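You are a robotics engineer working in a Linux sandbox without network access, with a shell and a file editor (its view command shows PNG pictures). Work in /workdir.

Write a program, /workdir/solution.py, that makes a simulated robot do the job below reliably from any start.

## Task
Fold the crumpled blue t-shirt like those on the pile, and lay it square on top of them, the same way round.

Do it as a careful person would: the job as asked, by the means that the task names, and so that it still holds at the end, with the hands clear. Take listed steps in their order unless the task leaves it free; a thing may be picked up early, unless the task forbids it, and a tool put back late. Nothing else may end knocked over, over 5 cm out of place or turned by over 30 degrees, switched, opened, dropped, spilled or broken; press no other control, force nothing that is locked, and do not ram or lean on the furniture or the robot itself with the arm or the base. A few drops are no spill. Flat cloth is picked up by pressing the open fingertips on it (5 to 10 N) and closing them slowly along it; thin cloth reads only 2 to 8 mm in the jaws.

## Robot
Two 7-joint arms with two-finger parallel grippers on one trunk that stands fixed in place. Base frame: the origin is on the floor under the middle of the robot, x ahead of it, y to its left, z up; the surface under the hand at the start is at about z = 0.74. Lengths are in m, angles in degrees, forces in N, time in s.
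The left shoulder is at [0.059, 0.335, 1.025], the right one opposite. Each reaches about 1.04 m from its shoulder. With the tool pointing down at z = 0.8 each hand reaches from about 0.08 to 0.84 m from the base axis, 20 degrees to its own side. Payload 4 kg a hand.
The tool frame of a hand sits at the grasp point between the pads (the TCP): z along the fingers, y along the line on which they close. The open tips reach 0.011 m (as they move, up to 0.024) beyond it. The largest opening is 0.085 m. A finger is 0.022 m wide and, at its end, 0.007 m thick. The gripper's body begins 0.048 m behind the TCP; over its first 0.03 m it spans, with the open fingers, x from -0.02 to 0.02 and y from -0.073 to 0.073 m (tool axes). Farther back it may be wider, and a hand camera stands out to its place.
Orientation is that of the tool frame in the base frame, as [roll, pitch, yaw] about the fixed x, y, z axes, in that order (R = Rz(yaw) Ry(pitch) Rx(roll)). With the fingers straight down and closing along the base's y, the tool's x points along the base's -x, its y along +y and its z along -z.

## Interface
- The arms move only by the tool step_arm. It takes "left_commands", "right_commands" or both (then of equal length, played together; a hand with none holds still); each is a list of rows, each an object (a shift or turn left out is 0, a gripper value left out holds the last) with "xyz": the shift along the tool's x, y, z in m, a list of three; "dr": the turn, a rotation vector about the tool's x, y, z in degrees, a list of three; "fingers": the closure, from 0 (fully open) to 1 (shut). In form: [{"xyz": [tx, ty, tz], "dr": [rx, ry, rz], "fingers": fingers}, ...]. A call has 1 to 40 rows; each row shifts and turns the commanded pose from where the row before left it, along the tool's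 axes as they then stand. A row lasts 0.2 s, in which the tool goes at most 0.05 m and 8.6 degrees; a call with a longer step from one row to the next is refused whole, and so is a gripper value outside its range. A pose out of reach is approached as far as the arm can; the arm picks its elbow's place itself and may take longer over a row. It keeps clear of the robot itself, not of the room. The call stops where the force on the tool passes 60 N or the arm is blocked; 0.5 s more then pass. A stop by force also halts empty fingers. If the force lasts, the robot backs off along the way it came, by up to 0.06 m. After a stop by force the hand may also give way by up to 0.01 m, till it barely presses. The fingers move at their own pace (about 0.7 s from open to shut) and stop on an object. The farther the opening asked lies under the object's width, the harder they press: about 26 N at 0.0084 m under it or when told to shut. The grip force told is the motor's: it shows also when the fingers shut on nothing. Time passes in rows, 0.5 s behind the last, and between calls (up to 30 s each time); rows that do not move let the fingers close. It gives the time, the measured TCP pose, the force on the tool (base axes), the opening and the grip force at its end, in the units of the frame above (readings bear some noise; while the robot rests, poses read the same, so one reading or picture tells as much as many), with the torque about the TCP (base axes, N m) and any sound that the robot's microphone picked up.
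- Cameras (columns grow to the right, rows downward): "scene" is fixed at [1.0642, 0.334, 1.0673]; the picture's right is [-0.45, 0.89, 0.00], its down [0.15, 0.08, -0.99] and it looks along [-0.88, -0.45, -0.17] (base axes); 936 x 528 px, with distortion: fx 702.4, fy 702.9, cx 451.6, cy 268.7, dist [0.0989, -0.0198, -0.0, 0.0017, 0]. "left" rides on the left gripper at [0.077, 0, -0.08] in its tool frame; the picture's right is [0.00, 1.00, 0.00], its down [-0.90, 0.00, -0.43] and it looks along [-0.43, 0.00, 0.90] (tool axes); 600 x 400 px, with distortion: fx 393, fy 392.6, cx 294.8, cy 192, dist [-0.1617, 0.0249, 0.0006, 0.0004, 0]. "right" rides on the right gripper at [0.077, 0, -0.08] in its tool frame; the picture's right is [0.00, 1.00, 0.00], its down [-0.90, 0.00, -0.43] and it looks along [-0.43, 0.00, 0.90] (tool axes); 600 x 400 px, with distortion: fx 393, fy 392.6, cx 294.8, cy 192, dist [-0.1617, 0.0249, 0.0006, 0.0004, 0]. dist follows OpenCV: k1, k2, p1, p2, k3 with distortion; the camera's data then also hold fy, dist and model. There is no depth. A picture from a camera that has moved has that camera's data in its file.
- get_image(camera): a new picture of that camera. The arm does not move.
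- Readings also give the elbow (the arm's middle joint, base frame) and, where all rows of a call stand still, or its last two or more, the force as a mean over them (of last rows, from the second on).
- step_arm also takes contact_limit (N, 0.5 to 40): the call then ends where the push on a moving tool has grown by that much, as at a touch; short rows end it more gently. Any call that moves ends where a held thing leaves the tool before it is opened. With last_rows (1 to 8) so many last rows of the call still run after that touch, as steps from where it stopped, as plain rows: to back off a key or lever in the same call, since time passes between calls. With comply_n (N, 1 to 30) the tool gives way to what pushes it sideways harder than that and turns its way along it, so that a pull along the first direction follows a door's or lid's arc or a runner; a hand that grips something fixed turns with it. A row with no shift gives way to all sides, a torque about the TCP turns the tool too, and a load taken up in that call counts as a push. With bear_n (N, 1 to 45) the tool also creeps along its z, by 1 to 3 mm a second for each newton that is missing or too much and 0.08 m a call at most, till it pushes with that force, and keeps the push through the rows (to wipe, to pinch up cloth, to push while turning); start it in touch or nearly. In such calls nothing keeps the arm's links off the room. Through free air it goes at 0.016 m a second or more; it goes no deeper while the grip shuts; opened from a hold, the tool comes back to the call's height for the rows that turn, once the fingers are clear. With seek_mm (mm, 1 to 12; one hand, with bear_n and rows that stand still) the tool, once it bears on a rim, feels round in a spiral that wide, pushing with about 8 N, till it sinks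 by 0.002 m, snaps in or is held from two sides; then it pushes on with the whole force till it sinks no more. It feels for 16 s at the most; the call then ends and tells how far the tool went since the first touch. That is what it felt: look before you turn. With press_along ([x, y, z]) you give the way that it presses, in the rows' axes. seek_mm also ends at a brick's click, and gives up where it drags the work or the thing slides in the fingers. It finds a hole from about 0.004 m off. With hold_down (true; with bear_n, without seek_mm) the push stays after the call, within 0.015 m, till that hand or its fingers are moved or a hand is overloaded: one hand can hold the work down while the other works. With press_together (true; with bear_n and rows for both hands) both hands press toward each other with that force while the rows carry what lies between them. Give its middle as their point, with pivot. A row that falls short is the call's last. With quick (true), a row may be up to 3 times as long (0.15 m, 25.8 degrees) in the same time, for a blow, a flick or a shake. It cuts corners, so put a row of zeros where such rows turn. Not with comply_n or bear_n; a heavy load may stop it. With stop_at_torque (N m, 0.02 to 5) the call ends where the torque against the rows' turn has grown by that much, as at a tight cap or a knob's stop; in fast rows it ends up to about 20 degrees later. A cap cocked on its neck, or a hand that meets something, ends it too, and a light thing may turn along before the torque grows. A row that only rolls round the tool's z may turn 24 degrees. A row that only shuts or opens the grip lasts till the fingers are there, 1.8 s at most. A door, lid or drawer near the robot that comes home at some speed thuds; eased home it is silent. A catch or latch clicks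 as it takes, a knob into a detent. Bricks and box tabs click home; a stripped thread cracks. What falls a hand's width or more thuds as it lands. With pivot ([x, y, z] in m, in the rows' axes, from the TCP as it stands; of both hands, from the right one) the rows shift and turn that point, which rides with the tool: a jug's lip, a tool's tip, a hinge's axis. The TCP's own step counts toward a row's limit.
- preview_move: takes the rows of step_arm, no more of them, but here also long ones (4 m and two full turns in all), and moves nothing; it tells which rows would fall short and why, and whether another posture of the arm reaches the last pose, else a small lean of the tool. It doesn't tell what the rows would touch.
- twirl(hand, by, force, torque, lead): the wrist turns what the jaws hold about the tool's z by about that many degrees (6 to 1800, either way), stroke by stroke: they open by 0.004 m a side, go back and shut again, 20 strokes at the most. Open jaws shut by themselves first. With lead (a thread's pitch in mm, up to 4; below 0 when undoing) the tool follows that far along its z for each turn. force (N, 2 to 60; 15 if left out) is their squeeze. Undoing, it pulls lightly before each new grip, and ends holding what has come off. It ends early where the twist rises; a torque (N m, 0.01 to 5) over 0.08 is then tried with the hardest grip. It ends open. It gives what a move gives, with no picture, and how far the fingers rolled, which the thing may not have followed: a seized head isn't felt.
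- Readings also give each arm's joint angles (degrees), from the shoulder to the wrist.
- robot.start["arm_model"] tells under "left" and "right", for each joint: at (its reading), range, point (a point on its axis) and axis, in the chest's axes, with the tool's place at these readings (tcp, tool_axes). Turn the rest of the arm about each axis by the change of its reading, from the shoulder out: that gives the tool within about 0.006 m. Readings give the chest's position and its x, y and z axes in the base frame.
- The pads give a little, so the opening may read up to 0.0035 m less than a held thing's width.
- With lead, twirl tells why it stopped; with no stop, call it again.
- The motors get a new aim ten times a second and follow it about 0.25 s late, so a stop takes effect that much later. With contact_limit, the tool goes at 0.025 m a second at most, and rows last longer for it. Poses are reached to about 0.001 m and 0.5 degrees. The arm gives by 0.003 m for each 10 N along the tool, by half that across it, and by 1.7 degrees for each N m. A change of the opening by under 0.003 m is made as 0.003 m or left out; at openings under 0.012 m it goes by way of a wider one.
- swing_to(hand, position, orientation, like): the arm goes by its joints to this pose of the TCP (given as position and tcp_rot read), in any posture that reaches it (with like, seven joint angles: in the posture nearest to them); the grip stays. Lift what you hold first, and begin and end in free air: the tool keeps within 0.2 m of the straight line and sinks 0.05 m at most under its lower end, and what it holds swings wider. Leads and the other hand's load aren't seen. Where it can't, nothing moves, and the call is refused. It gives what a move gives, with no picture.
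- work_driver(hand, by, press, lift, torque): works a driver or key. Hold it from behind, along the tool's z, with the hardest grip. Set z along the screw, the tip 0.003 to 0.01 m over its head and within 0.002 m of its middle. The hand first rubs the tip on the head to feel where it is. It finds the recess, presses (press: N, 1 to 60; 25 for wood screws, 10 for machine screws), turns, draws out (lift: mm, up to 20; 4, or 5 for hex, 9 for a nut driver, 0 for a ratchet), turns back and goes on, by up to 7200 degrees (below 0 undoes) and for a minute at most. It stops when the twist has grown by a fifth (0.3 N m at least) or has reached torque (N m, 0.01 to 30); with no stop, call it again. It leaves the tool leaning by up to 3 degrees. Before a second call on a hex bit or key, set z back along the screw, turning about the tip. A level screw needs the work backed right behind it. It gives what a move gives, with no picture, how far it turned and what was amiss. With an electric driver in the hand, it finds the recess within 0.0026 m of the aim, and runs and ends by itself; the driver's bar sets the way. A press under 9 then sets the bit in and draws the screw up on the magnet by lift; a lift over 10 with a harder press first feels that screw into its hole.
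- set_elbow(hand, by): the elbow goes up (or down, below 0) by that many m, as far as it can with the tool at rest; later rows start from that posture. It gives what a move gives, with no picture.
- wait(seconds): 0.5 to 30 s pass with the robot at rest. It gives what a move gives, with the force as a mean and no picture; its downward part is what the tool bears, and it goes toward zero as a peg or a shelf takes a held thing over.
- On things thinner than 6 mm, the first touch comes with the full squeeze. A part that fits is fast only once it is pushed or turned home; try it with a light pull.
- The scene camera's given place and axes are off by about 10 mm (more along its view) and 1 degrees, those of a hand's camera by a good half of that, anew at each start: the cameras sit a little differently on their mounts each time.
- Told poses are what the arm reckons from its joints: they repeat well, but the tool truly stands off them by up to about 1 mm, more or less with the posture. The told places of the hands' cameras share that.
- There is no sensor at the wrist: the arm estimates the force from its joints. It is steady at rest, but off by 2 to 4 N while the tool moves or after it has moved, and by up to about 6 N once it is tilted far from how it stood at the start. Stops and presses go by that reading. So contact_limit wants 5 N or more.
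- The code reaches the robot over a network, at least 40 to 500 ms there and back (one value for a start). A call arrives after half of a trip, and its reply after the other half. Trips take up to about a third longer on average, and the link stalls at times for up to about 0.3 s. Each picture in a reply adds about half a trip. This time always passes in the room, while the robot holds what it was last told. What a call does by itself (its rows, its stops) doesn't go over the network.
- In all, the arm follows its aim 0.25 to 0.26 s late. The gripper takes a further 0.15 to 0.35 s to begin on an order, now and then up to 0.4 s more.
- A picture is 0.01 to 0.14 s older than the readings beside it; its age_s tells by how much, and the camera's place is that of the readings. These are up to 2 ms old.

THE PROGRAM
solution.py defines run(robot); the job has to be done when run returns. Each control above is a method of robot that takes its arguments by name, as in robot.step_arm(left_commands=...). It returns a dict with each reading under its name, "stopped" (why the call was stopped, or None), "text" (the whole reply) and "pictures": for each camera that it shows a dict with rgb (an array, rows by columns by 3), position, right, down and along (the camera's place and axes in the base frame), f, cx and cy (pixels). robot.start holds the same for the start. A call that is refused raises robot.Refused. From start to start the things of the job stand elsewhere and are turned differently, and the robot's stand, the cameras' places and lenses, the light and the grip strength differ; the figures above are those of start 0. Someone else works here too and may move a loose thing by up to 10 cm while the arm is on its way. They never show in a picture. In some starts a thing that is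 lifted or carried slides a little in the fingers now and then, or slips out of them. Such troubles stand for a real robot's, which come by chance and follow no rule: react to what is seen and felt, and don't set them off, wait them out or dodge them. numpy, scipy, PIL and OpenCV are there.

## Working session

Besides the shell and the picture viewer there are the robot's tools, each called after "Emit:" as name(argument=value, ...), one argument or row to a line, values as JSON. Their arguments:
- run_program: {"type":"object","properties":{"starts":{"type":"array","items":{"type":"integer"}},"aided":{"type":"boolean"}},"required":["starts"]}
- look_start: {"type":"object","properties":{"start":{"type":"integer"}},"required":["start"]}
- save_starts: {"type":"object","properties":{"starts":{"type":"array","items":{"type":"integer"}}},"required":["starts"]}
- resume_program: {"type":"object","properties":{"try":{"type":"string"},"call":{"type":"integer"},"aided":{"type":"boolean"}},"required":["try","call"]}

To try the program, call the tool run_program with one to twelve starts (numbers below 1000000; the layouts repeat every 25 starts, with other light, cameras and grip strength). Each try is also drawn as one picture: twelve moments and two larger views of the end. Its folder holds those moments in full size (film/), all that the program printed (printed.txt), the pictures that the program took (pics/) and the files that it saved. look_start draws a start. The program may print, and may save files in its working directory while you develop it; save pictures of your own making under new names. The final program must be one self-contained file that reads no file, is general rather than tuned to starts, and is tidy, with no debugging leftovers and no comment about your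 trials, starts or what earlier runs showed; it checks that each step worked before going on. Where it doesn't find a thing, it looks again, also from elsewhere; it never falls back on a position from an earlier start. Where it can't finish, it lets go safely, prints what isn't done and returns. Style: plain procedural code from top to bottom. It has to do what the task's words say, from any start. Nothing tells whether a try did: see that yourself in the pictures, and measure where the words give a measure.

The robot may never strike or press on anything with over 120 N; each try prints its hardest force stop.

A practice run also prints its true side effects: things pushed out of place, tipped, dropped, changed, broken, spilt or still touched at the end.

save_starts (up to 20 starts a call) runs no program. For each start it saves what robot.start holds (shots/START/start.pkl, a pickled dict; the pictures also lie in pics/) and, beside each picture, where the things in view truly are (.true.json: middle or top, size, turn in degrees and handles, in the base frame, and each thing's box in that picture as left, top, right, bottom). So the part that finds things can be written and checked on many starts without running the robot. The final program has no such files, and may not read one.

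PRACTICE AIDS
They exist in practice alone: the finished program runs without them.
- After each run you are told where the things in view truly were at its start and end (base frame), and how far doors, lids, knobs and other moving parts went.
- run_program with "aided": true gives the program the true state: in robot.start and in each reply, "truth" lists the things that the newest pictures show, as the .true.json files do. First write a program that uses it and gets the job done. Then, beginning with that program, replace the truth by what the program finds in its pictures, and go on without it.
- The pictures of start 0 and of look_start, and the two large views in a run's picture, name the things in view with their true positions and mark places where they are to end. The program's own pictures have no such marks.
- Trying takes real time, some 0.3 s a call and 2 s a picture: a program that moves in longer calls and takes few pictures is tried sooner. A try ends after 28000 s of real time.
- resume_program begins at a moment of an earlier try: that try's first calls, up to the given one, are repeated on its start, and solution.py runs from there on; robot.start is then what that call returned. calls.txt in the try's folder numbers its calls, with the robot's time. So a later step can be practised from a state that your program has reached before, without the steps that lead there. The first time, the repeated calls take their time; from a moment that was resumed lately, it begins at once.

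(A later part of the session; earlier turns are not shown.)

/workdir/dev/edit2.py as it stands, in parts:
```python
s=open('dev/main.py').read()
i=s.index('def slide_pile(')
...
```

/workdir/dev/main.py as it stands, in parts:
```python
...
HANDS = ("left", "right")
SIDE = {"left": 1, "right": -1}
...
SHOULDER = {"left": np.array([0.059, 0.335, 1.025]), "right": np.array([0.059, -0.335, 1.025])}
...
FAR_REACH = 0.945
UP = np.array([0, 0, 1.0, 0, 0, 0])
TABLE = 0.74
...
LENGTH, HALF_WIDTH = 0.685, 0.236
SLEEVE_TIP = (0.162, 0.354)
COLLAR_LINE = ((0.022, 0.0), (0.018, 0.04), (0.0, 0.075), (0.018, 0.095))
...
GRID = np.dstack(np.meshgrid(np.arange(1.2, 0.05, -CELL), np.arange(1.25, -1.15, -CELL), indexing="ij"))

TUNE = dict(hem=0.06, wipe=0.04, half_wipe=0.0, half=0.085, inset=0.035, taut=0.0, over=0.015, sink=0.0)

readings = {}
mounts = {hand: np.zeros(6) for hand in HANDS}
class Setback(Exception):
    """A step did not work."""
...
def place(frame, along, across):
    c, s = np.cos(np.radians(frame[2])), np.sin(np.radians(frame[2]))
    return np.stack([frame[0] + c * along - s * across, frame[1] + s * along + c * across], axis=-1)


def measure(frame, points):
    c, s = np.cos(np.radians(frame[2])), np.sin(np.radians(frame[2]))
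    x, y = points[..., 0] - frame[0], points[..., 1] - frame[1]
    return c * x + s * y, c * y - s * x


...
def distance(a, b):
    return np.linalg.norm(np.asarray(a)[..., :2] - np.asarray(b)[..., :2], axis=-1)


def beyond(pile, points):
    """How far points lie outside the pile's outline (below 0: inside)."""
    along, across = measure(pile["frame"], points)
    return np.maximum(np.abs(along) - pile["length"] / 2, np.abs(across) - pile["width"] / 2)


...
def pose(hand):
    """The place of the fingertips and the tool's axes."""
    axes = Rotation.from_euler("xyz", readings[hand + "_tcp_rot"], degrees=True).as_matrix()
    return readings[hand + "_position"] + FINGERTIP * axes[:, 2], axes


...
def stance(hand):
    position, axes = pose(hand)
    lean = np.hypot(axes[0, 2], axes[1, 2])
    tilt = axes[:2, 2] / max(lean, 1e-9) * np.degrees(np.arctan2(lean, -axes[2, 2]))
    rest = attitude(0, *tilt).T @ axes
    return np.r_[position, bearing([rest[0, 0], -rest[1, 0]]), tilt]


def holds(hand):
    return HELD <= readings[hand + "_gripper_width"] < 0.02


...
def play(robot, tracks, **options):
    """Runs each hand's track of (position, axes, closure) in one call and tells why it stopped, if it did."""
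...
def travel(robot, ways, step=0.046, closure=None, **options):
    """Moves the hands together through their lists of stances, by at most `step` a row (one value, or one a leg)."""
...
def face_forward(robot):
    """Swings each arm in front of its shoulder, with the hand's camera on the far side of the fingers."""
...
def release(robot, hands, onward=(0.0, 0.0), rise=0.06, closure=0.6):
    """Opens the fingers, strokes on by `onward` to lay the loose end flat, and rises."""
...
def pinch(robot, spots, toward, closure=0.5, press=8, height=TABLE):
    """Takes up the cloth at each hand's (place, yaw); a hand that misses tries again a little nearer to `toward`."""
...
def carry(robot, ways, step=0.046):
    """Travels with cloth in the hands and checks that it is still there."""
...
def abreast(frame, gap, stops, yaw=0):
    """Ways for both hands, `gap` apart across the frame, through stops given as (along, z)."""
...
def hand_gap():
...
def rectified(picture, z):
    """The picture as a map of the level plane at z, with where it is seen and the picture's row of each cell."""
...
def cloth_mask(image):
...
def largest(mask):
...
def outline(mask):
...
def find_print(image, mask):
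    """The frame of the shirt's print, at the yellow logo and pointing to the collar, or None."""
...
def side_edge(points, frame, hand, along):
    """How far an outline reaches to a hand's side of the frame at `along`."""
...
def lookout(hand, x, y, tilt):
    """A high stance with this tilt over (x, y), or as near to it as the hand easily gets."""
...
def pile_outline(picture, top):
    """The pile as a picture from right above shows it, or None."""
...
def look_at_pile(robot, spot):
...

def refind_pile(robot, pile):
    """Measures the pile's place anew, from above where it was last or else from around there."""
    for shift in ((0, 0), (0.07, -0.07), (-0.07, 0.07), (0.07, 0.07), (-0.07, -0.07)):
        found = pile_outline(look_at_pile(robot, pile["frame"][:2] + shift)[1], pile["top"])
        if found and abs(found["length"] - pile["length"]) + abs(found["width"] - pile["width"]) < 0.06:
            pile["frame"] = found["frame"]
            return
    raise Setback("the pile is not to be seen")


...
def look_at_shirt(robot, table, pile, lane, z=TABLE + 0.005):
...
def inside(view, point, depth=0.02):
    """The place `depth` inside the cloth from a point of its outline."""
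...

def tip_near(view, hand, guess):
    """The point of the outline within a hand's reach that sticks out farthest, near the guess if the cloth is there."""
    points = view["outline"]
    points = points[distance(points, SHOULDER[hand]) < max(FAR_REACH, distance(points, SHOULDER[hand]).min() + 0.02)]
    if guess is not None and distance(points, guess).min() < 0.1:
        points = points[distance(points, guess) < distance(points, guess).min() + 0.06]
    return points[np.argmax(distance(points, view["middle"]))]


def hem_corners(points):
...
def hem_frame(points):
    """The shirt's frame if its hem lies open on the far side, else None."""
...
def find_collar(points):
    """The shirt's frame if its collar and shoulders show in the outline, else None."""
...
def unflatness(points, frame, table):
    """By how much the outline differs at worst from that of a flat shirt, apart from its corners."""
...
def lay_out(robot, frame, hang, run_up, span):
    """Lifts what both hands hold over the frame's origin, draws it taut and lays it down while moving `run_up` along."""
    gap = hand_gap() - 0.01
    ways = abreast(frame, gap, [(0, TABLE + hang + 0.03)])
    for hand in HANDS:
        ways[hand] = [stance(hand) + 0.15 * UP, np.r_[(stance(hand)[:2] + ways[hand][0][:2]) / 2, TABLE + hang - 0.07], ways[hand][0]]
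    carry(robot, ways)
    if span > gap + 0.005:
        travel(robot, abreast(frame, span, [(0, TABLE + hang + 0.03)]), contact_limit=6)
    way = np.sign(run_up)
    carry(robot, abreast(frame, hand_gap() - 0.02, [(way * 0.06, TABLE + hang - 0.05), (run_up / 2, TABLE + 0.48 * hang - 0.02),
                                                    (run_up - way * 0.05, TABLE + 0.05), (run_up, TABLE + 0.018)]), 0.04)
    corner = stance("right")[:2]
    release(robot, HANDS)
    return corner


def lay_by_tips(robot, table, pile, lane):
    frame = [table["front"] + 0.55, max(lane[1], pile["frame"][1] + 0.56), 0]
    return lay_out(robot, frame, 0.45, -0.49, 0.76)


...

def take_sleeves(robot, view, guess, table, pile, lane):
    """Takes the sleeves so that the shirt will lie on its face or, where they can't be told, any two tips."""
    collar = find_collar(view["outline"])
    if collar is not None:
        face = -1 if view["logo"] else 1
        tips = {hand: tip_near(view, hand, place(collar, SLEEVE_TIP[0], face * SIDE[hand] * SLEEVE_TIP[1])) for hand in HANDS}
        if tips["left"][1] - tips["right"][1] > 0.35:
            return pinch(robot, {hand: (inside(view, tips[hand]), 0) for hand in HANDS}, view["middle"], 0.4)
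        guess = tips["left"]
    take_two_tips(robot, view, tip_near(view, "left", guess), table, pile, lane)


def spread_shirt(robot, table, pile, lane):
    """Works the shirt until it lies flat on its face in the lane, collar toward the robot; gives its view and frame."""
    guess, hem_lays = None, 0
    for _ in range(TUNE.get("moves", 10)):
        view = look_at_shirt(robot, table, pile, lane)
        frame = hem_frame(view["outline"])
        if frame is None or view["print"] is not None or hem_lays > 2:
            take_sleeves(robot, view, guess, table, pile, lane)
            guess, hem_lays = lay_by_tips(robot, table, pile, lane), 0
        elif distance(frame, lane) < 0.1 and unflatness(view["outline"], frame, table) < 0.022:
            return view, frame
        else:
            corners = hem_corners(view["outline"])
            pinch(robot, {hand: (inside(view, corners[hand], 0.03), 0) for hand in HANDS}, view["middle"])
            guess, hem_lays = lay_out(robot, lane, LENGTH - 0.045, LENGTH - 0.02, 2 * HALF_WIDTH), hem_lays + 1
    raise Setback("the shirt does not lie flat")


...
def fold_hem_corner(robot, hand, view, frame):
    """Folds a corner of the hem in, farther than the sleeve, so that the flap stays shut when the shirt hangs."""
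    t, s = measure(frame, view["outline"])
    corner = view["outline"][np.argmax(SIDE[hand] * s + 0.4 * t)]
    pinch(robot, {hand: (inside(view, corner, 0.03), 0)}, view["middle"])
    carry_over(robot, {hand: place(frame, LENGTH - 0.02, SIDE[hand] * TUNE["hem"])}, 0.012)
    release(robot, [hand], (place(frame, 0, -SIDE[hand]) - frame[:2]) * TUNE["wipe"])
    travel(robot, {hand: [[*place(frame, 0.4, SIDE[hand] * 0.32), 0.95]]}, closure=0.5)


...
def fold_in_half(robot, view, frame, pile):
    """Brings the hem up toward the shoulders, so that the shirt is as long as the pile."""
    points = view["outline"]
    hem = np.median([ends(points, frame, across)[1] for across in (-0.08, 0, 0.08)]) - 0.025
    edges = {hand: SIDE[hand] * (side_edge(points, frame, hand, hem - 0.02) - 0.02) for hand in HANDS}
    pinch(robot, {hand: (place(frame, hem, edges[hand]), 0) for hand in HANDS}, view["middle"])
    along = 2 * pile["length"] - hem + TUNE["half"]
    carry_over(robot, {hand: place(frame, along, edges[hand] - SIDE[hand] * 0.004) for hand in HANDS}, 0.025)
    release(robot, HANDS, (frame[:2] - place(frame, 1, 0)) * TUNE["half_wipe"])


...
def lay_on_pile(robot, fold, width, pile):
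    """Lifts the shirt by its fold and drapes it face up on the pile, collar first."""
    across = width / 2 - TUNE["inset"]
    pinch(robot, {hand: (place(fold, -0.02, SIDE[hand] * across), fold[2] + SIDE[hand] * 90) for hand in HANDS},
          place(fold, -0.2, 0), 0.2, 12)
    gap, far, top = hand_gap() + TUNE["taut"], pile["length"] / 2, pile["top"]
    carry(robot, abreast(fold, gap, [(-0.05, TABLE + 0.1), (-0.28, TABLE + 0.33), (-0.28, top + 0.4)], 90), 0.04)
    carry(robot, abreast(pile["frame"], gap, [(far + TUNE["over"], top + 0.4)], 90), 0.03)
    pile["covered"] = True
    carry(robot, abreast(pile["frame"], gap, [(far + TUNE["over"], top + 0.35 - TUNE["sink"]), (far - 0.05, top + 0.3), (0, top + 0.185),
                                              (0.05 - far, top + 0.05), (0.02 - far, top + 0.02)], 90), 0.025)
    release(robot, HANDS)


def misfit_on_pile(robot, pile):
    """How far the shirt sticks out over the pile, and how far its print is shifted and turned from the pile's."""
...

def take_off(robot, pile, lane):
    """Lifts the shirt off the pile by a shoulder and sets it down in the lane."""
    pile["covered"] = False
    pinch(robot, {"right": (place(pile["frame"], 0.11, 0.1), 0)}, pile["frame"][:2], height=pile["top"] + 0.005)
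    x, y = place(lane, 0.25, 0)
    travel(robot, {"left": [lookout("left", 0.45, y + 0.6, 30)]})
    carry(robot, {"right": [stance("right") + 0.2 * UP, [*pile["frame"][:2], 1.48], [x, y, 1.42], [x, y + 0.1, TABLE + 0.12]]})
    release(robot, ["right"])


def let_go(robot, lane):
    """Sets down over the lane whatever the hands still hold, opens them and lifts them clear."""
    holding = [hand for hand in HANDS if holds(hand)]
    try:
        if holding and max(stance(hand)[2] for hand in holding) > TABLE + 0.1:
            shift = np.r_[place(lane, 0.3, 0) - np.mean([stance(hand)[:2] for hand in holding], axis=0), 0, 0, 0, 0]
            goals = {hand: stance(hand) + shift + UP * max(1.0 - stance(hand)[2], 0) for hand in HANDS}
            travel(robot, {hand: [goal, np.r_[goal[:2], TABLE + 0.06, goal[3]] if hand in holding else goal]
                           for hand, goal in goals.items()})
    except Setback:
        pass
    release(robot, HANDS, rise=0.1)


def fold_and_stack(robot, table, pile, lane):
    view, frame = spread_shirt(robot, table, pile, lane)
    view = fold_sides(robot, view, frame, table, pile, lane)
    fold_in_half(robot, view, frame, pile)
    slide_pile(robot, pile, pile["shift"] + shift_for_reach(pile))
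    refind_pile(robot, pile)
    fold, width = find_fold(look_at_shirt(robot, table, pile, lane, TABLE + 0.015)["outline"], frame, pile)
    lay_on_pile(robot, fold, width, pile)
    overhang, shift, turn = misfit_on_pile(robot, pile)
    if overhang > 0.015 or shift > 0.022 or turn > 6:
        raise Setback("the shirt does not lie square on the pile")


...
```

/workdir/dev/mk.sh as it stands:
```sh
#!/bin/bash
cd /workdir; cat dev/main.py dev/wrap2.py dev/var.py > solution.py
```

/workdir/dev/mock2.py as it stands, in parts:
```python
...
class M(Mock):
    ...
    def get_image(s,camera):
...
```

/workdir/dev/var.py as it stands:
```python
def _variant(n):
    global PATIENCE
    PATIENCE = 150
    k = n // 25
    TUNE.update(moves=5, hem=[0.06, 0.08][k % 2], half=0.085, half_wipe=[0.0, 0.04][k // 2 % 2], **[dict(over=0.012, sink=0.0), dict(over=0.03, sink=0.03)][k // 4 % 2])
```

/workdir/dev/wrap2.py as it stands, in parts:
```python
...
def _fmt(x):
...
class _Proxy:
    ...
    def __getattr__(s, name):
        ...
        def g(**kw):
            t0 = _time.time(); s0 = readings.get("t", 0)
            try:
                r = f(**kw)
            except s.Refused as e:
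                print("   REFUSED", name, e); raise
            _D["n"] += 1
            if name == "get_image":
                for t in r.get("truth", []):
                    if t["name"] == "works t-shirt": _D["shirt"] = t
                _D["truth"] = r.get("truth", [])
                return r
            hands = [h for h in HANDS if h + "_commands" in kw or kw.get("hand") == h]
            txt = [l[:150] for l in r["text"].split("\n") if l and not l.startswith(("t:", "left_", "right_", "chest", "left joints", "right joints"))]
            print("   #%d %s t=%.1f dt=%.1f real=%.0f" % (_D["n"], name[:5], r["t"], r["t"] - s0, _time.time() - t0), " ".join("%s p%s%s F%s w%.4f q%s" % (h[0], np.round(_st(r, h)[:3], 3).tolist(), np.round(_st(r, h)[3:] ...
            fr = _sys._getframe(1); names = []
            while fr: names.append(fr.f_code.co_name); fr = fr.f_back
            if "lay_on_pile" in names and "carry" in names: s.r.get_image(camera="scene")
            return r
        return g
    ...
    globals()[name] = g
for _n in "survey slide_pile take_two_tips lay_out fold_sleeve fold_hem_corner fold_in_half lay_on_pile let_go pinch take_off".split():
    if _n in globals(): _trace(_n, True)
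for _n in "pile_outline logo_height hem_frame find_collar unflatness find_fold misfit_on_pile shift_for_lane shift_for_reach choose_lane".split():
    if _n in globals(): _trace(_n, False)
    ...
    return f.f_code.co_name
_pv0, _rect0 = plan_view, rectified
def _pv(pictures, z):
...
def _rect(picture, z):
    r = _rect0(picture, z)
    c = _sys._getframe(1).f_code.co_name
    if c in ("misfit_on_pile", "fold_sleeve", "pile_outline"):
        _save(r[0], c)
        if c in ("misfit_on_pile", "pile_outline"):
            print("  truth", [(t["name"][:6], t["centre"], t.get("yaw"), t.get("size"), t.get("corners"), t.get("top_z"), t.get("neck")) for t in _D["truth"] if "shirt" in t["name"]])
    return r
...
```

```bash
cd /workdir; python3 - <<'E'
import re
p='dev/main.py'; s=open(p).read()
def rep(a,b,n=1):
    global s
    assert s.count(a)==n,(a,s.count(a))
    s=s.replace(a,b)
rep('''TUNE = dict(hem=0.06, wipe=0.04, half_wipe=0.0, half=0.085, inset=0.035, taut=0.0, over=0.015, sink=0.0)

''','')
rep('SLEEVE_TIP = (0.162, 0.354)','SLEEVE_TIP = (0.162, 0.354)')
rep('''    """Measures the pile's place anew, from above where it was last or else from around there."""
    for shift in ((0, 0), (0.07, -0.07), (-0.07, 0.07), (0.07, 0.07), (-0.07, -0.07)):
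        found = pile_outline(look_at_pile(robot, pile["frame"][:2] + shift)[1], pile["top"])
        if found and abs(found["length"] - pile["length"]) + abs(found["width"] - pile["width"]) < 0.06:
            pile["frame"] = found["frame"]
            return
    raise Setback("the pile is not to be seen")
''','''    """Measures the pile's place anew, from above where it was last or else from around there; tells if it was seen."""
    for shift in ((0, 0), (0.07, -0.07), (-0.07, 0.07), (0.07, 0.07), (-0.07, -0.07)):
        found = pile_outline(look_at_pile(robot, pile["frame"][:2] + shift)[1], pile["top"] + 0.02 * pile["covered"])
        if found and abs(found["length"] - pile["length"]) + abs(found["width"] - pile["width"]) < 0.08:
            pile["frame"] = found["frame"]
            return True
    return False
''')
rep('''def tip_near(view, hand, guess):
    """The point of the outline within a hand's reach that sticks out farthest, near the guess if the cloth is there."""
    points = view["outline"]
    points = points[distance(points, SHOULDER[hand]) < max(FAR_REACH, distance(points, SHOULDER[hand]).min() + 0.02)]
    if guess is not None and distance(points, guess).min() < 0.1:
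''','''def hindrance(hand, points, table):
    """How far points lie out of a hand's reach or in the corner that is taken by other things (0: at hand)."""
    taken = np.minimum(points[..., 1] - table["left"] + 0.05, points[..., 0] - table["front"] - 0.3)
    return np.maximum(distance(points, SHOULDER[hand]) - FAR_REACH, 0) + 3 * np.maximum(taken, 0)


def tip_near(view, hand, guess, table):
    """The point of the outline that is at hand and sticks out farthest, near the guess if there is one."""
    hindered = hindrance(hand, view["outline"], table)
    points = view["outline"][hindered < hindered.min() + 0.01]
    if guess is not None:
''')
rep('''        refind_pile(robot, pile)
        x, y = pile["frame"][:2]
        way = np.sign(push)
        edge = y - way * (pile["width"] / 2 - 0.005)''','''        refind_pile(robot, pile)
        x, y = pile["frame"][:2]
        way = np.sign(push)
        edge = y - way * pile["width"] / 2''')
rep('return lay_out(robot, frame, 0.45, -0.49, 0.76)','return lay_out(robot, frame, 0.52, -0.52, 0.76)')
rep('frame = [table["front"] + 0.55, max(','frame = [table["front"] + 0.58, max(')
rep('''        tips = {hand: tip_near(view, hand, place(collar, SLEEVE_TIP[0], face * SIDE[hand] * SLEEVE_TIP[1])) for hand in HANDS}''',
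'''        tips = {hand: tip_near(view, hand, place(collar, SLEEVE_TIP[0], face * SIDE[hand] * SLEEVE_TIP[1]), table) for hand in HANDS}''')
rep('tip_near(view, "left", guess), table','tip_near(view, "left", guess, table), table')
a=s.index('    guess, hem_lays = None, 0'); b=s.index('    raise Setback("the shirt does not lie flat")')
s=s[:a]+'''    guess, by_hem, tolerance = None, False, 0.018
    for _ in range(10):
        view = look_at_shirt(robot, table, pile, lane)
        frame, corners = hem_frame(view["outline"]), hem_corners(view["outline"])
        on_its_face = frame is not None and view["print"] is None
        if on_its_face and distance(frame, lane) < 0.1 and unflatness(view["outline"], frame, table) < tolerance:
            return view, frame
        by_hem = on_its_face and not by_hem and all(hindrance(hand, corners[hand], table) < 0.05 for hand in HANDS)
        if by_hem:
            pinch(robot, {hand: (inside(view, corners[hand], 0.03), 0) for hand in HANDS}, view["middle"])
            guess = lay_out(robot, lane, LENGTH - 0.045, LENGTH - 0.02, 2 * HALF_WIDTH)
            tolerance += 0.004
        else:
            take_sleeves(robot, view, guess, table, pile, lane)
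            guess = lay_by_tips(robot, table, pile, lane)
'''+s[b:]
rep('SIDE[hand] * TUNE["hem"]','SIDE[hand] * 0.055')
rep('* TUNE["wipe"]','* 0.04')
rep('along = 2 * pile["length"] - hem + TUNE["half"]','along = 2 * pile["length"] - hem + 0.095')
rep('release(robot, HANDS, (frame[:2] - place(frame, 1, 0)) * TUNE["half_wipe"])','release(robot, HANDS)')
rep('TUNE["inset"]','0.035')
a=s.index('    gap, far, top = hand_gap()'); b=s.index('def take_off')
s=s[:a]+'''    gap, far, top = hand_gap(), pile["length"] / 2, pile["top"]
    carry(robot, abreast(fold, gap, [(-0.05, TABLE + 0.1), (-0.28, TABLE + 0.33), (-0.28, top + 0.41)], 90), 0.04)
    frame = np.r_[place(pile["frame"], 0, 0.004), pile["frame"][2]]
    carry(robot, abreast(frame, gap, [(far + 0.015, top + 0.41)], 90), 0.03)
    pile["covered"] = True
    carry(robot, abreast(frame, gap, [(far + 0.015, top + 0.35), (far - 0.05, top + 0.3), (0, top + 0.185),
                                      (0.05 - far, top + 0.055), (0.02 - far, top + 0.025)], 90), 0.025)
    release(robot, HANDS)


def check_on_pile(robot, pile):
    """Looks whether the shirt lies face up and square on the pile, with nothing sticking out at its sides."""
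    image = rectified(look_at_pile(robot, pile["frame"][:2])[1], pile["top"] + 0.025)[0]
    mask = largest(cloth_mask(image) & (beyond(pile, GRID) < 0.2))
    mark = find_print(image, mask)
    if mark is None or abs(mark[2] - pile["frame"][2]) > 8:
        raise Setback("the shirt does not lie the same way round as the pile")
    points = outline(mask)
    shift = np.subtract(measure(pile["frame"], mark), pile["logo"]) - [0.015, 0]
    if beyond(pile, points).max() > 0.025 or np.abs(shift).max() > 0.027:
        raise Setback("the shirt does not lie square on the pile")
    for hand in HANDS:
        edge = np.array([side_edge(points, pile["frame"], hand, along) for along in np.linspace(-0.16, 0.12, 15)])
        if np.max(edge - np.linspace(edge[0], edge[-1], 15)) > 0.016:
            raise Setback("a flap sticks out of the folded shirt")


'''+s[b:]
rep('''    overhang, shift, turn = misfit_on_pile(robot, pile)
    if overhang > 0.015 or shift > 0.022 or turn > 6:
        raise Setback("the shirt does not lie square on the pile")
''','''    check_on_pile(robot, pile)
''')
a=s.index('def take_off'); b=s.index('def let_go')
s=s[:a]+'''def take_off(robot, pile, lane):
    """Lifts the shirt off the pile by a shoulder, or by whatever part is there, and sets it down in the lane."""
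    pile["covered"] = False
    x, y = place(lane, 0.25, 0)
    travel(robot, {"left": [lookout("left", 0.45, y + 0.6, 30)]})
    for along, across in ((0.11, 0.1), (0.0, -0.08), (-0.13, 0.08)):
        try:
            pinch(robot, {"right": (place(pile["frame"], along, across), 0)}, pile["frame"][:2], height=pile["top"] + 0.015)
        except Setback:
            continue
        carry(robot, {"right": [stance("right") + 0.2 * UP, [*pile["frame"][:2], 1.48], [x, y, 1.42], [x, y + 0.1, TABLE + 0.12]]})
        return release(robot, ["right"])


'''+s[b:]
open(p,'w').write(s)
E
grep -n "TUNE" dev/main.py; sed -n 1,200p dev/mock2.py | head -120
```

```text
"""Kinematic stand-in with a crude renderer; the shirt's shape follows the program's stage."""
import sys, os, json, runpy, numpy as np, cv2
sys.path.insert(0,'/workdir/dev')
from mock import Mock
from scipy.spatial.transform import Rotation as Rot
HALF=np.array([(0,0.022),(0.075,0),(0.095,0.018),(0.198,0.063),(0.28,0.11),(0.29,0.16),(0.237,0.273),(0.236,0.685)])
FLAT=np.vstack([HALF,HALF[::-1]*[-1,1]])[:,::-1]
def sym(h): h=np.array(h); return np.vstack([h,h[::-1]*[1,-1]])
def put(fr,p):
    c,s=np.cos(np.radians(fr[2])),np.sin(np.radians(fr[2])); p=np.array(p,float)
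    return np.column_stack([fr[0]+c*p[:,0]-s*p[:,1],fr[1]+s*p[:,0]+c*p[:,1]])
class M(Mock):
    def __init__(s,i):
        super().__init__(i)
        T=s.start['truth']; s.pile=np.array(max((t for t in T if t['name'].startswith('folded')),key=lambda t:t['centre'][2])['centre'][:2]); s.p0=s.pile.copy()
        s.xf=s.pile[0]-0.239; sh=[t for t in T if t['name']=='works t-shirt'][0]; c=np.array(sh['centre'][:2]); tip=np.array(sh['own_corners'][3][:2])
        a=np.arctan2(*(tip-c)[::-1]); s.shirt=np.array([tip]+[c+0.13*np.array([np.cos(a+k),np.sin(a+k)]) for k in np.linspace(0.3,6,12)])
        s.noise=cv2.GaussianBlur(np.random.RandomState(0).randn(900,1600).astype('f'),(0,0),2.5)*0.15
        for h in('left','right'): s.start['pictures'][h]=s.render(h)
    def render(s,h):
        pic=dict(s.start['pictures'][h]); p,R,_,_=s.arm[h].fk(s.q[h])
        pic['position']=p+R@[0.077,0,-0.08]; pic['right']=R@[0,1,0]; pic['down']=R@[-0.9028,0,-0.43]; pic['along']=R@[-0.43,0,0.9028]
        uv=np.dstack(np.meshgrid(np.arange(600.),np.arange(400.))).reshape(-1,1,2)
        n=cv2.undistortPoints(uv,np.array([[pic['f'],0,pic['cx']],[0,pic['fy'],pic['cy']],[0,0,1]]),np.array(pic['dist'])).reshape(400,600,2)
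        ray=n[...,:1]*pic['right']+n[...,1:]*pic['down']+pic['along']
        def hit(z): return pic['position'][:2]+ray[...,:2]*((z-pic['position'][2])/np.minimum(ray[...,2:],-1e-3))
        def cell(q): return ((q+[0.2,1.5])/0.002)
        tex=np.zeros((900,1600,3),'f')+(80,80,90)
        a,b=cell(np.array([s.xf,s.p0[1]-0.41])).astype(int),cell(np.array([s.xf+0.765,s.p0[1]+1.29])).astype(int)
        tex[a[0]:b[0],a[1]:b[1]]=(150,100,65); tex*=1+s.noise[...,None]
        a=cell(np.array([s.xf+0.42,s.p0[1]+0.99])).astype(int); tex[a[0]:b[0],a[1]:b[1]]=130
        if s.shirt is not None: cv2.fillPoly(tex,[cell(s.shirt)[:,::-1].round().astype(np.int32)],(35,65,140))
        q=cell(hit(0.742)).astype('f'); im=cv2.remap(tex,q[...,1],q[...,0],cv2.INTER_LINEAR)
        for z in(0.745,0.76,0.78,0.799):
            d=hit(z)-s.pile; im[(abs(d[...,0])<0.186)&(abs(d[...,1])<0.143)]=(35,65,140)
        im[(abs(d[...,0]+0.009)<0.025)&(abs(d[...,1])<0.025)]=(230,200,70)
        im[(abs(d[...,0]+0.065)<0.008)&(abs(d[...,1])<0.08)]=(220,220,230)
        pic['rgb']=np.clip(im,0,255).astype(np.uint8); return pic
    def get_image(s,camera):
        if camera=='scene': return {}
        return {'pictures':{camera:s.render(camera)},'truth':s.start['truth']}
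    def step_arm(s,**kw):
        r=super().step_arm(**kw)
        f=sys._getframe(1); st={}
        while f: st.setdefault(f.f_code.co_name,f.f_locals); f=f.f_back
        if 'slide_pile' in st:
            L=st['slide_pile']
            if 'stops' in L and 'refind_pile' not in st: s.pile=np.array([s.pile[0],L['y']+L['push']])
        elif 'lay_by_tips' in st and 'lay_out' in st: s.shirt=put([s.xf,st['lay_out']['frame'][1],0],sym([(0.05,0.37),(0.13,0.3),(0.13,0.24),(0.545,0.236)]))
        elif 'lay_out' in st: s.shirt=put(st['lay_out']['frame'],FLAT)
        elif 'take_two_tips' in st and 'carry' in st: L=st['take_two_tips']; s.shirt=put([L['x'],L['y'],0],[(0,-0.15),(0.1,0),(0.1,0.2),(-0.1,0.2),(-0.08,0)])
        elif 'fold_sleeve' in st: s.shirt=put(st['fold_sleeve']['frame'],sym([(0.02,0),(0,0.075),(0.04,0.15),(0.4,0.143),(0.64,0.235),(0.685,0.13)]))
        elif 'fold_hem_corner' in st: s.shirt=put(st['fold_hem_corner']['frame'],sym([(0.02,0),(0,0.075),(0.04,0.148),(0.685,0.122)]))
        elif 'fold_in_half' in st: s.shirt=put(st['fold_in_half']['frame'],sym([(0.02,0),(0,0.075),(0.04,0.148),(0.365,0.137)]))
        elif 'lay_on_pile' in st: s.shirt=None
        return r
if __name__=='__main__':
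    for a in sys.argv[1:]:
        d=f'/tmp/mock/x_start{a}'; os.makedirs(d,exist_ok=True); os.chdir(d); os.system('rm -f o_*')
        m=M(int(a)); runpy.run_path('/workdir/solution.py')['run'](m)
        print(a,'t=%.0f'%m.t,'xf %.2f'%m.xf,m.p0,flush=True); os.system("grep  'SHORT\\|Error\\|^< shift\\|^< choose\\|^Setback\\|^The\\|REFUSED' log.txt | sed 's/ t=.*\\[.\\(left\\|right\\) SHORT/ \\1 SHORT/' | cut -c1-170 | head -12")
```

```bash
cd /workdir; python3 - <<'E'
p='dev/main.py'; s=open(p).read()
def rep(a,b,n=1):
    global s
    assert s.count(a)==n,(a,s.count(a))
    s=s.replace(a,b)
rep('table["left"] + 0.05, points','table["left"] + 0.08, points')
rep('''def take_sleeves(robot, view, guess, table, pile, lane):
    """Takes the sleeves so that the shirt will lie on its face or, where they can't be told, any two tips."""
    collar = find_collar(view["outline"])
''','''def take_sleeves(robot, view, collar, guess, table, pile, lane):
    """Takes the sleeves so that the shirt will lie on its face or, where the collar is not known, any two tips."""
''')
rep('''        by_hem = on_its_face and not by_hem and all(hindrance(hand, corners[hand], table) < 0.05 for hand in HANDS)
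        if by_hem:
            pinch(robot, {hand: (inside(view, corners[hand], 0.03), 0) for hand in HANDS}, view["middle"])
            guess = lay_out(robot, lane, LENGTH - 0.045, LENGTH - 0.02, 2 * HALF_WIDTH)
            tolerance += 0.004
        else:
            take_sleeves(robot, view, guess, table, pile, lane)
            guess = lay_by_tips(robot, table, pile, lane)
''','''        if on_its_face and not by_hem and all(hindrance(hand, corners[hand], table) < 0.05 for hand in HANDS):
            pinch(robot, {hand: (inside(view, corners[hand], 0.03), 0) for hand in HANDS}, view["middle"])
            lay_out(robot, lane, LENGTH - 0.045, LENGTH - 0.02, 2 * HALF_WIDTH)
            by_hem, tolerance = True, tolerance + 0.004
        else:
            take_sleeves(robot, view, lane if by_hem else find_collar(view["outline"]), guess, table, pile, lane)
            guess, by_hem = lay_by_tips(robot, table, pile, lane), False
''')
open(p,'w').write(s)
p='dev/wrap2.py'; s=open(p).read()
s=s.replace('find_fold misfit_on_pile','find_fold refind_pile').replace('"misfit_on_pile"','"check_on_pile"').replace('pinch take_off"','pinch take_off check_on_pile"')
s=s.replace('''            if "lay_on_pile" in names and "carry" in names: s.r.get_image(camera="scene")\n''','')
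s=s.replace('''_pv0, _rect0 = plan_view''','''_fp0 = find_print
def find_print(image, mask):
    r = _fp0(image, mask)
    if _sys._getframe(1).f_code.co_name == "check_on_pile" and r is not None:
        pile = _sys._getframe(1).f_locals["pile"]; P = outline(mask)
        print("  verdict logo", _fmt(np.subtract(measure(pile["frame"], r), pile["logo"])), "turn %.1f" % (r[2] - pile["frame"][2]), "beyond %.3f" % beyond(pile, P).max(),
              *[_fmt(np.array([side_edge(P, pile["frame"], h, a) for a in np.linspace(-0.16, 0.12, 8)])) for h in HANDS])
    return r
_pv0, _rect0 = plan_view''')
open(p,'w').write(s)
open('dev/var.py','w').write('''def _variant(n):
    global PATIENCE, check_on_pile, fold_in_half, carry
    PATIENCE = 600
    kind = n // 25 % 4
    state = {"done": False}
    c0, f0, k0 = check_on_pile, fold_in_half, carry
    def once():
        first = not state["done"]; state["done"] = True
        if first: print("FORCED", kind)
        return first
    if kind == 0:
        def check_on_pile(robot, pile):
            try:
                c0(robot, pile)
            except Setback:
                state["done"] = True; raise
            if once(): raise Setback("forced")
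    if kind == 1:
        def fold_in_half(*a):
            if once(): raise Setback("forced")
            f0(*a)
    if kind >= 2:
        def carry(robot, ways, step=0.046):
            k0(robot, ways, step)
            f = _sys._getframe(1)
            hem = f.f_code.co_name == "lay_out" and f.f_locals["run_up"] > 0
            pile = f.f_code.co_name == "lay_on_pile" and "frame" in f.f_locals
            if (hem if kind == 2 else pile) and once():
                play(robot, {"left": [(*pose("left"), 0.5)] * 4})
                raise Setback("forced slip")
''')
E
sed -i 's/misfit_on_pile/check_on_pile/g' dev/final.py; bash dev/mk.sh; sed -i 's/(abs(d\[...,0\])<0.186)&(abs(d\[...,1\])<0.143)/(abs(d[...,0])<0.177)\&(abs(d[...,1])<0.138)/' dev/mock2.py; ls shots/0 | head; grep -n "shots" dev/mock.py | head -3
```

```text
pics
start.pkl
10:        s.start=pickle.load(open(f'/workdir/shots/{i%25}/start.pkl','rb'))
13:            for t in json.load(open(f'/workdir/shots/{i%25}/pics/000_{c}.true.json'))['things']: th[(t['name'],tuple(t['centre']))]=t
```

```bash
cd /workdir; (timeout 560 python3 dev/mock2.py 620 601 635 615 > /tmp/m1.txt 2>&1 &) ; timeout 560 python3 dev/mock2.py 660 689 616 607 2>&1 | cut -c1-200; sleep 20; cat /tmp/m1.txt | cut -c1-200
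```

```text
660 t=210 xf 0.20 [0.439 0.06 ]
< choose_lane ([0.17, 0.6, -16.0], 0.107)
< choose_lane ([0.2, 0.35, -8.0], 0.017)
< shift_for_lane -0.250
< choose_lane ([0.2, 0.35, -8.0], 0.017)
Setback: forced slip.
   #43 step_ left SHORT row 2 0.029 1 [-32.  28.  -2.   6.  15.  96.  47.]']
< shift_for_reach 0.000
The shirt lies folded on the pile.
689 t=616 xf 0.25 [ 0.489 -0.09 ]
< choose_lane ([0.23, 0.48, -16.0], 0.057)
< choose_lane ([0.25, 0.2, -4.0], 0.012)
< shift_for_lane -0.250
< choose_lane ([0.25, 0.2, -4.0], 0.012)
< shift_for_reach 0.000
Setback: forced slip.
Setback: the shirt is not to be seen.
   #106 step_ left SHORT row 2 0.011 0 [ 63.  37.   7.   8.  26. 113. -43.]', 'right SHORT row 2 0.004 0 [-55.  22. -40.  14.   3. 116.  23.]']
Setback: the shirt is not to be seen.
   #119 step_ left SHORT row 2 0.011 0 [ 63.  37.   8.   8.  26. 113. -43.]', 'right SHORT row 2 0.004 0 [-55.  22. -40.  14.   3. 116.  23.]']
Setback: the shirt is not to be seen.
   #132 step_ left SHORT row 2 0.011 0 [ 63.  37.   7.   8.  26. 113. -43.]', 'right SHORT row 2 0.004 0 [-55.  22. -40.  14.   3. 116.  23.]']
cut: write error: Broken pipe
616 t=622 xf 0.35 [ 0.589 -0.29 ]
< choose_lane ([0.32, 0.249, 0.0], 0.162)
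< choose_lane ([0.32, -0.001, 0.0], 0.063)
< shift_for_lane -0.250
< choose_lane ([0.32, -0.001, 0.0], 0.063)
< shift_for_reach 0.160
Setback: forced.
   #104 step_ left SHORT row 2 0.008 0 [ 52.  42.  23.   9.   2. 108. -37.]', 'right SHORT row 2 0.026 1 [ -9.  22.  -3.  16.  -2. 116.   5.]']
Setback: the shirt is not to be seen.
   #130 step_ left SHORT row 2 0.008 0 [ 61.  42.  61.   9. -26. 108. -36.]', 'right SHORT row 2 0.019 1 [ -42.   42.   96.   19. -111.  117.   47.]']
Setback: the shirt is not to be seen.
   #143 step_ left SHORT row 2 0.008 0 [ 61.  42.  61.   9. -26. 108. -36.]', 'right SHORT row 2 0.019 1 [ -42.   42.   96.   19. -111.  117.   47.]']
Setback: the shirt is not to be seen.
607 t=609 xf 0.30 [ 0.539 -0.64 ]
< choose_lane ([0.3, 0.02, 0.0], 0.021)
< choose_lane ([0.27, -0.14, 0.0], 0.035)
< shift_for_lane 0.000
< choose_lane ([0.3, 0.02, 0.0], 0.021)
< shift_for_reach 0.205
Setback: forced.
   #96 step_ left SHORT row 2 0.009 0 [ 56.  40.   6.   9.  19. 111. -42.]', 'right SHORT row 2 0.029 1 [-26.  17. -17.  22.   1. 116.  10.]']
Setback: the shirt is not to be seen.
   #122 step_ left SHORT row 2 0.010 0 [ 58.  39.   4.   9.  26. 109. -41.]', 'right SHORT row 2 0.024 0 [-57.  33.  -7.  18. -23. 106.  41.]']
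Setback: the shirt is not to be seen.
   #135 step_ left SHORT row 2 0.010 0 [ 58.  39.   4.   9.  26. 109. -41.]', 'right SHORT row 2 0.024 0 [-57.  33.  -7.  18. -23. 106.  41.]']
Setback: the shirt is not to be seen.
620 t=601 xf 0.20 [ 0.439 -0.74 ]
< choose_lane ([0.25, -0.2, 0.0], 0.026)
< choose_lane ([0.2, -0.27, 0.0], 0.015)
< shift_for_lane 0.000
< choose_lane ([0.25, -0.2, 0.0], 0.026)
< shift_for_reach 0.215
Setback: forced.
   #96 step_ left SHORT row 2 0.018 1 [ 73.  31.  30.  21.   7. 112. -45.]', 'right SHORT row 2 0.018 2 [-80.  14. -67.  33.   6. 113.  20.]']
Setback: the shirt is not to be seen.
   #122 step_ left SHORT row 2 0.012 0 [ 64.  37.  13.   8.  21. 113. -42.]', 'right SHORT row 2 0.018 0 [ -65.   51.   90.    9. -120.  101.   60.]']
Setback: the shirt is not to be seen.
   #135 step_ left SHORT row 2 0.012 0 [ 63.  37.  12.   8.  22. 113. -42.]', 'right SHORT row 2 0.018 0 [ -65.   51.   90.    9. -120.  101.   60.]']
Setback: the shirt is not to be seen.
cut: write error: Broken pipe
601 t=626 xf 0.25 [ 0.489 -0.19 ]
< choose_lane ([0.25, 0.38, -12.0], 0.034)
< choose_lane ([0.26, 0.1, -4.0], 0.007)
< shift_for_lane -0.250
< choose_lane ([0.26, 0.1, -4.0], 0.007)
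< shift_for_reach 0.000
Setback: forced.
   #96 step_ left SHORT row 2 0.018 1 [ 67.  32.  27.  23.   6. 107. -43.]', 'right SHORT row 2 0.026 1 [-41.  10. -27.  33.  -2. 113.  13.]']
Setback: the shirt is not to be seen.
   #114 step_ left SHORT row 2 0.011 0 [ 62.  37.   8.   8.  25. 113. -42.]', 'right SHORT row 2 0.026 0 [-55.  26.   2.  15. -32. 114.  37.]']
Setback: the shirt is not to be seen.
   #127 step_ left SHORT row 2 0.011 0 [ 62.  37.   9.   8.  24. 113. -42.]', 'right SHORT row 2 0.026 0 [-55.  26.   2.  15. -32. 114.  37.]']
Setback: the shirt is not to be seen.
635 t=334 xf 0.20 [0.439 0.06 ]
< choose_lane ([0.17, 0.6, -16.0], 0.107)
< choose_lane ([0.2, 0.35, -8.0], 0.017)
< shift_for_lane -0.250
< choose_lane ([0.2, 0.35, -8.0], 0.017)
Setback: forced.
   #77 step_ left SHORT row 3 0.005 0 [-63.  11. -54.  23.   3. 117.  14.]', 'right SHORT row 2 0.022 0 [ 82.  32.  59.  22.  -9. 109. -39.]']
< shift_for_reach 0.000
The shirt lies folded on the pile.
615 t=604 xf 0.35 [ 0.589 -0.69 ]
< choose_lane ([0.32, -0.03, 0.0], 0.060)
< choose_lane ([0.32, -0.19, 0.0], 0.123)
< shift_for_lane 0.000
< choose_lane ([0.32, -0.03, 0.0], 0.060)
< shift_for_reach 0.309
Setback: forced.
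   #96 step_ left SHORT row 2 0.009 0 [ 52.  43.  24.   8.   1. 109. -37.]', 'right SHORT row 2 0.026 1 [ -9.  22.  -3.  16.  -2. 116.   5.]']
Setback: the shirt is not to be seen.
   #122 step_ left SHORT row 2 0.008 0 [ 61.  42.  61.   9. -27. 108. -36.]', 'right SHORT row 2 0.019 0 [ -44.   45.   95.   20. -112.  116.   50.]']
Setback: the shirt is not to be seen.
   #135 step_ left SHORT row 2 0.008 0 [ 61.  42.  61.   9. -27. 108. -36.]', 'right SHORT row 2 0.019 0 [ -44.   45.   95.   20. -112.  116.   50.]']
Setback: the shirt is not to be seen.
```

```bash
cd /workdir; python3 - <<'E'
p='dev/main.py'; s=open(p).read()
a=s.index('def let_go'); b=s.index('def fold_and_stack')
s=s[:a]+'''def let_go(robot, lane):
    """Sets down over the lane whatever the hands still hold, opens them and brings them clear."""
    holding = [hand for hand in HANDS if holds(hand)]
    try:
        if holding and max(stance(hand)[2] for hand in holding) > TABLE + 0.12:
            shift = np.r_[place(lane, 0.3, 0) - np.mean([stance(hand)[:2] for hand in holding], axis=0), 0, 0, 0, 0]
            goals = {hand: stance(hand) + shift + UP * max(1.0 - stance(hand)[2], 0) for hand in HANDS}
            travel(robot, {hand: [goal, np.r_[goal[:2], TABLE + 0.06, goal[3]] if hand in holding else goal]
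                           for hand, goal in goals.items()})
    except Setback:
        pass
    for hand in HANDS:
        release(robot, [hand], rise=np.clip(0.95 - stance(hand)[2], 0, 0.14))
    face_forward(robot)


'''+s[b:]
open(p,'w').write(s)
p='dev/mock2.py'; s=open(p).read()
s=s.replace("""        elif 'lay_on_pile' in st: s.shirt=None""","""        elif 'lay_on_pile' in st: s.shirt=None
        elif 'take_off' in st or 'let_go' in st:
            c=(st.get('take_off') or st.get('let_go'))['lane'][:2]+[0.25,0]
            if 'take_off' in st or s.shirt is None: s.shirt=np.array([c+0.16*np.array([np.cos(k),1.2*np.sin(k)]) for k in np.linspace(0,6,12)])""")
open(p,'w').write(s)
E
bash dev/mk.sh; (timeout 560 python3 dev/mock2.py 620 601 635 615 > /tmp/m1.txt 2>&1 &) ; timeout 560 python3 dev/mock2.py 660 689 616 607 2>&1 | cut -c1-200 | grep -v choose; sleep 20; cat /tmp/m1.txt | cut -c1-200 | grep -v choose
```

```text
660 t=221 xf 0.20 [0.439 0.06 ]
< shift_for_lane -0.250
Setback: forced slip.
< shift_for_reach 0.000
The shirt lies folded on the pile.
689 t=385 xf 0.25 [ 0.489 -0.09 ]
< shift_for_lane -0.250
< shift_for_reach 0.000
Setback: forced slip.
   #94 step_ right SHORT row 3 0.005 0 [  47.   68.   26.    6.  -25.  105. -135.]']
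< shift_for_reach 0.000
The shirt lies folded on the pile.
616 t=444 xf 0.35 [ 0.589 -0.29 ]
< shift_for_lane -0.250
< shift_for_reach 0.160
Setback: forced.
< shift_for_reach 0.159
The shirt lies folded on the pile.
607 t=436 xf 0.30 [ 0.539 -0.64 ]
< shift_for_lane 0.000
< shift_for_reach 0.205
Setback: forced.
< shift_for_reach 0.204
The shirt lies folded on the pile.
620 t=433 xf 0.20 [ 0.439 -0.74 ]
< shift_for_lane 0.000
< shift_for_reach 0.215
Setback: forced.
< shift_for_reach 0.216
The shirt lies folded on the pile.
601 t=407 xf 0.25 [ 0.489 -0.19 ]
< shift_for_lane -0.250
< shift_for_reach 0.000
Setback: forced.
< shift_for_reach 0.000
The shirt lies folded on the pile.
635 t=347 xf 0.20 [0.439 0.06 ]
< shift_for_lane -0.250
Setback: forced.
< shift_for_reach 0.000
The shirt lies folded on the pile.
615 t=441 xf 0.35 [ 0.589 -0.69 ]
< shift_for_lane 0.000
< shift_for_reach 0.309
Setback: forced.
< shift_for_reach 0.309
The shirt lies folded on the pile.
```

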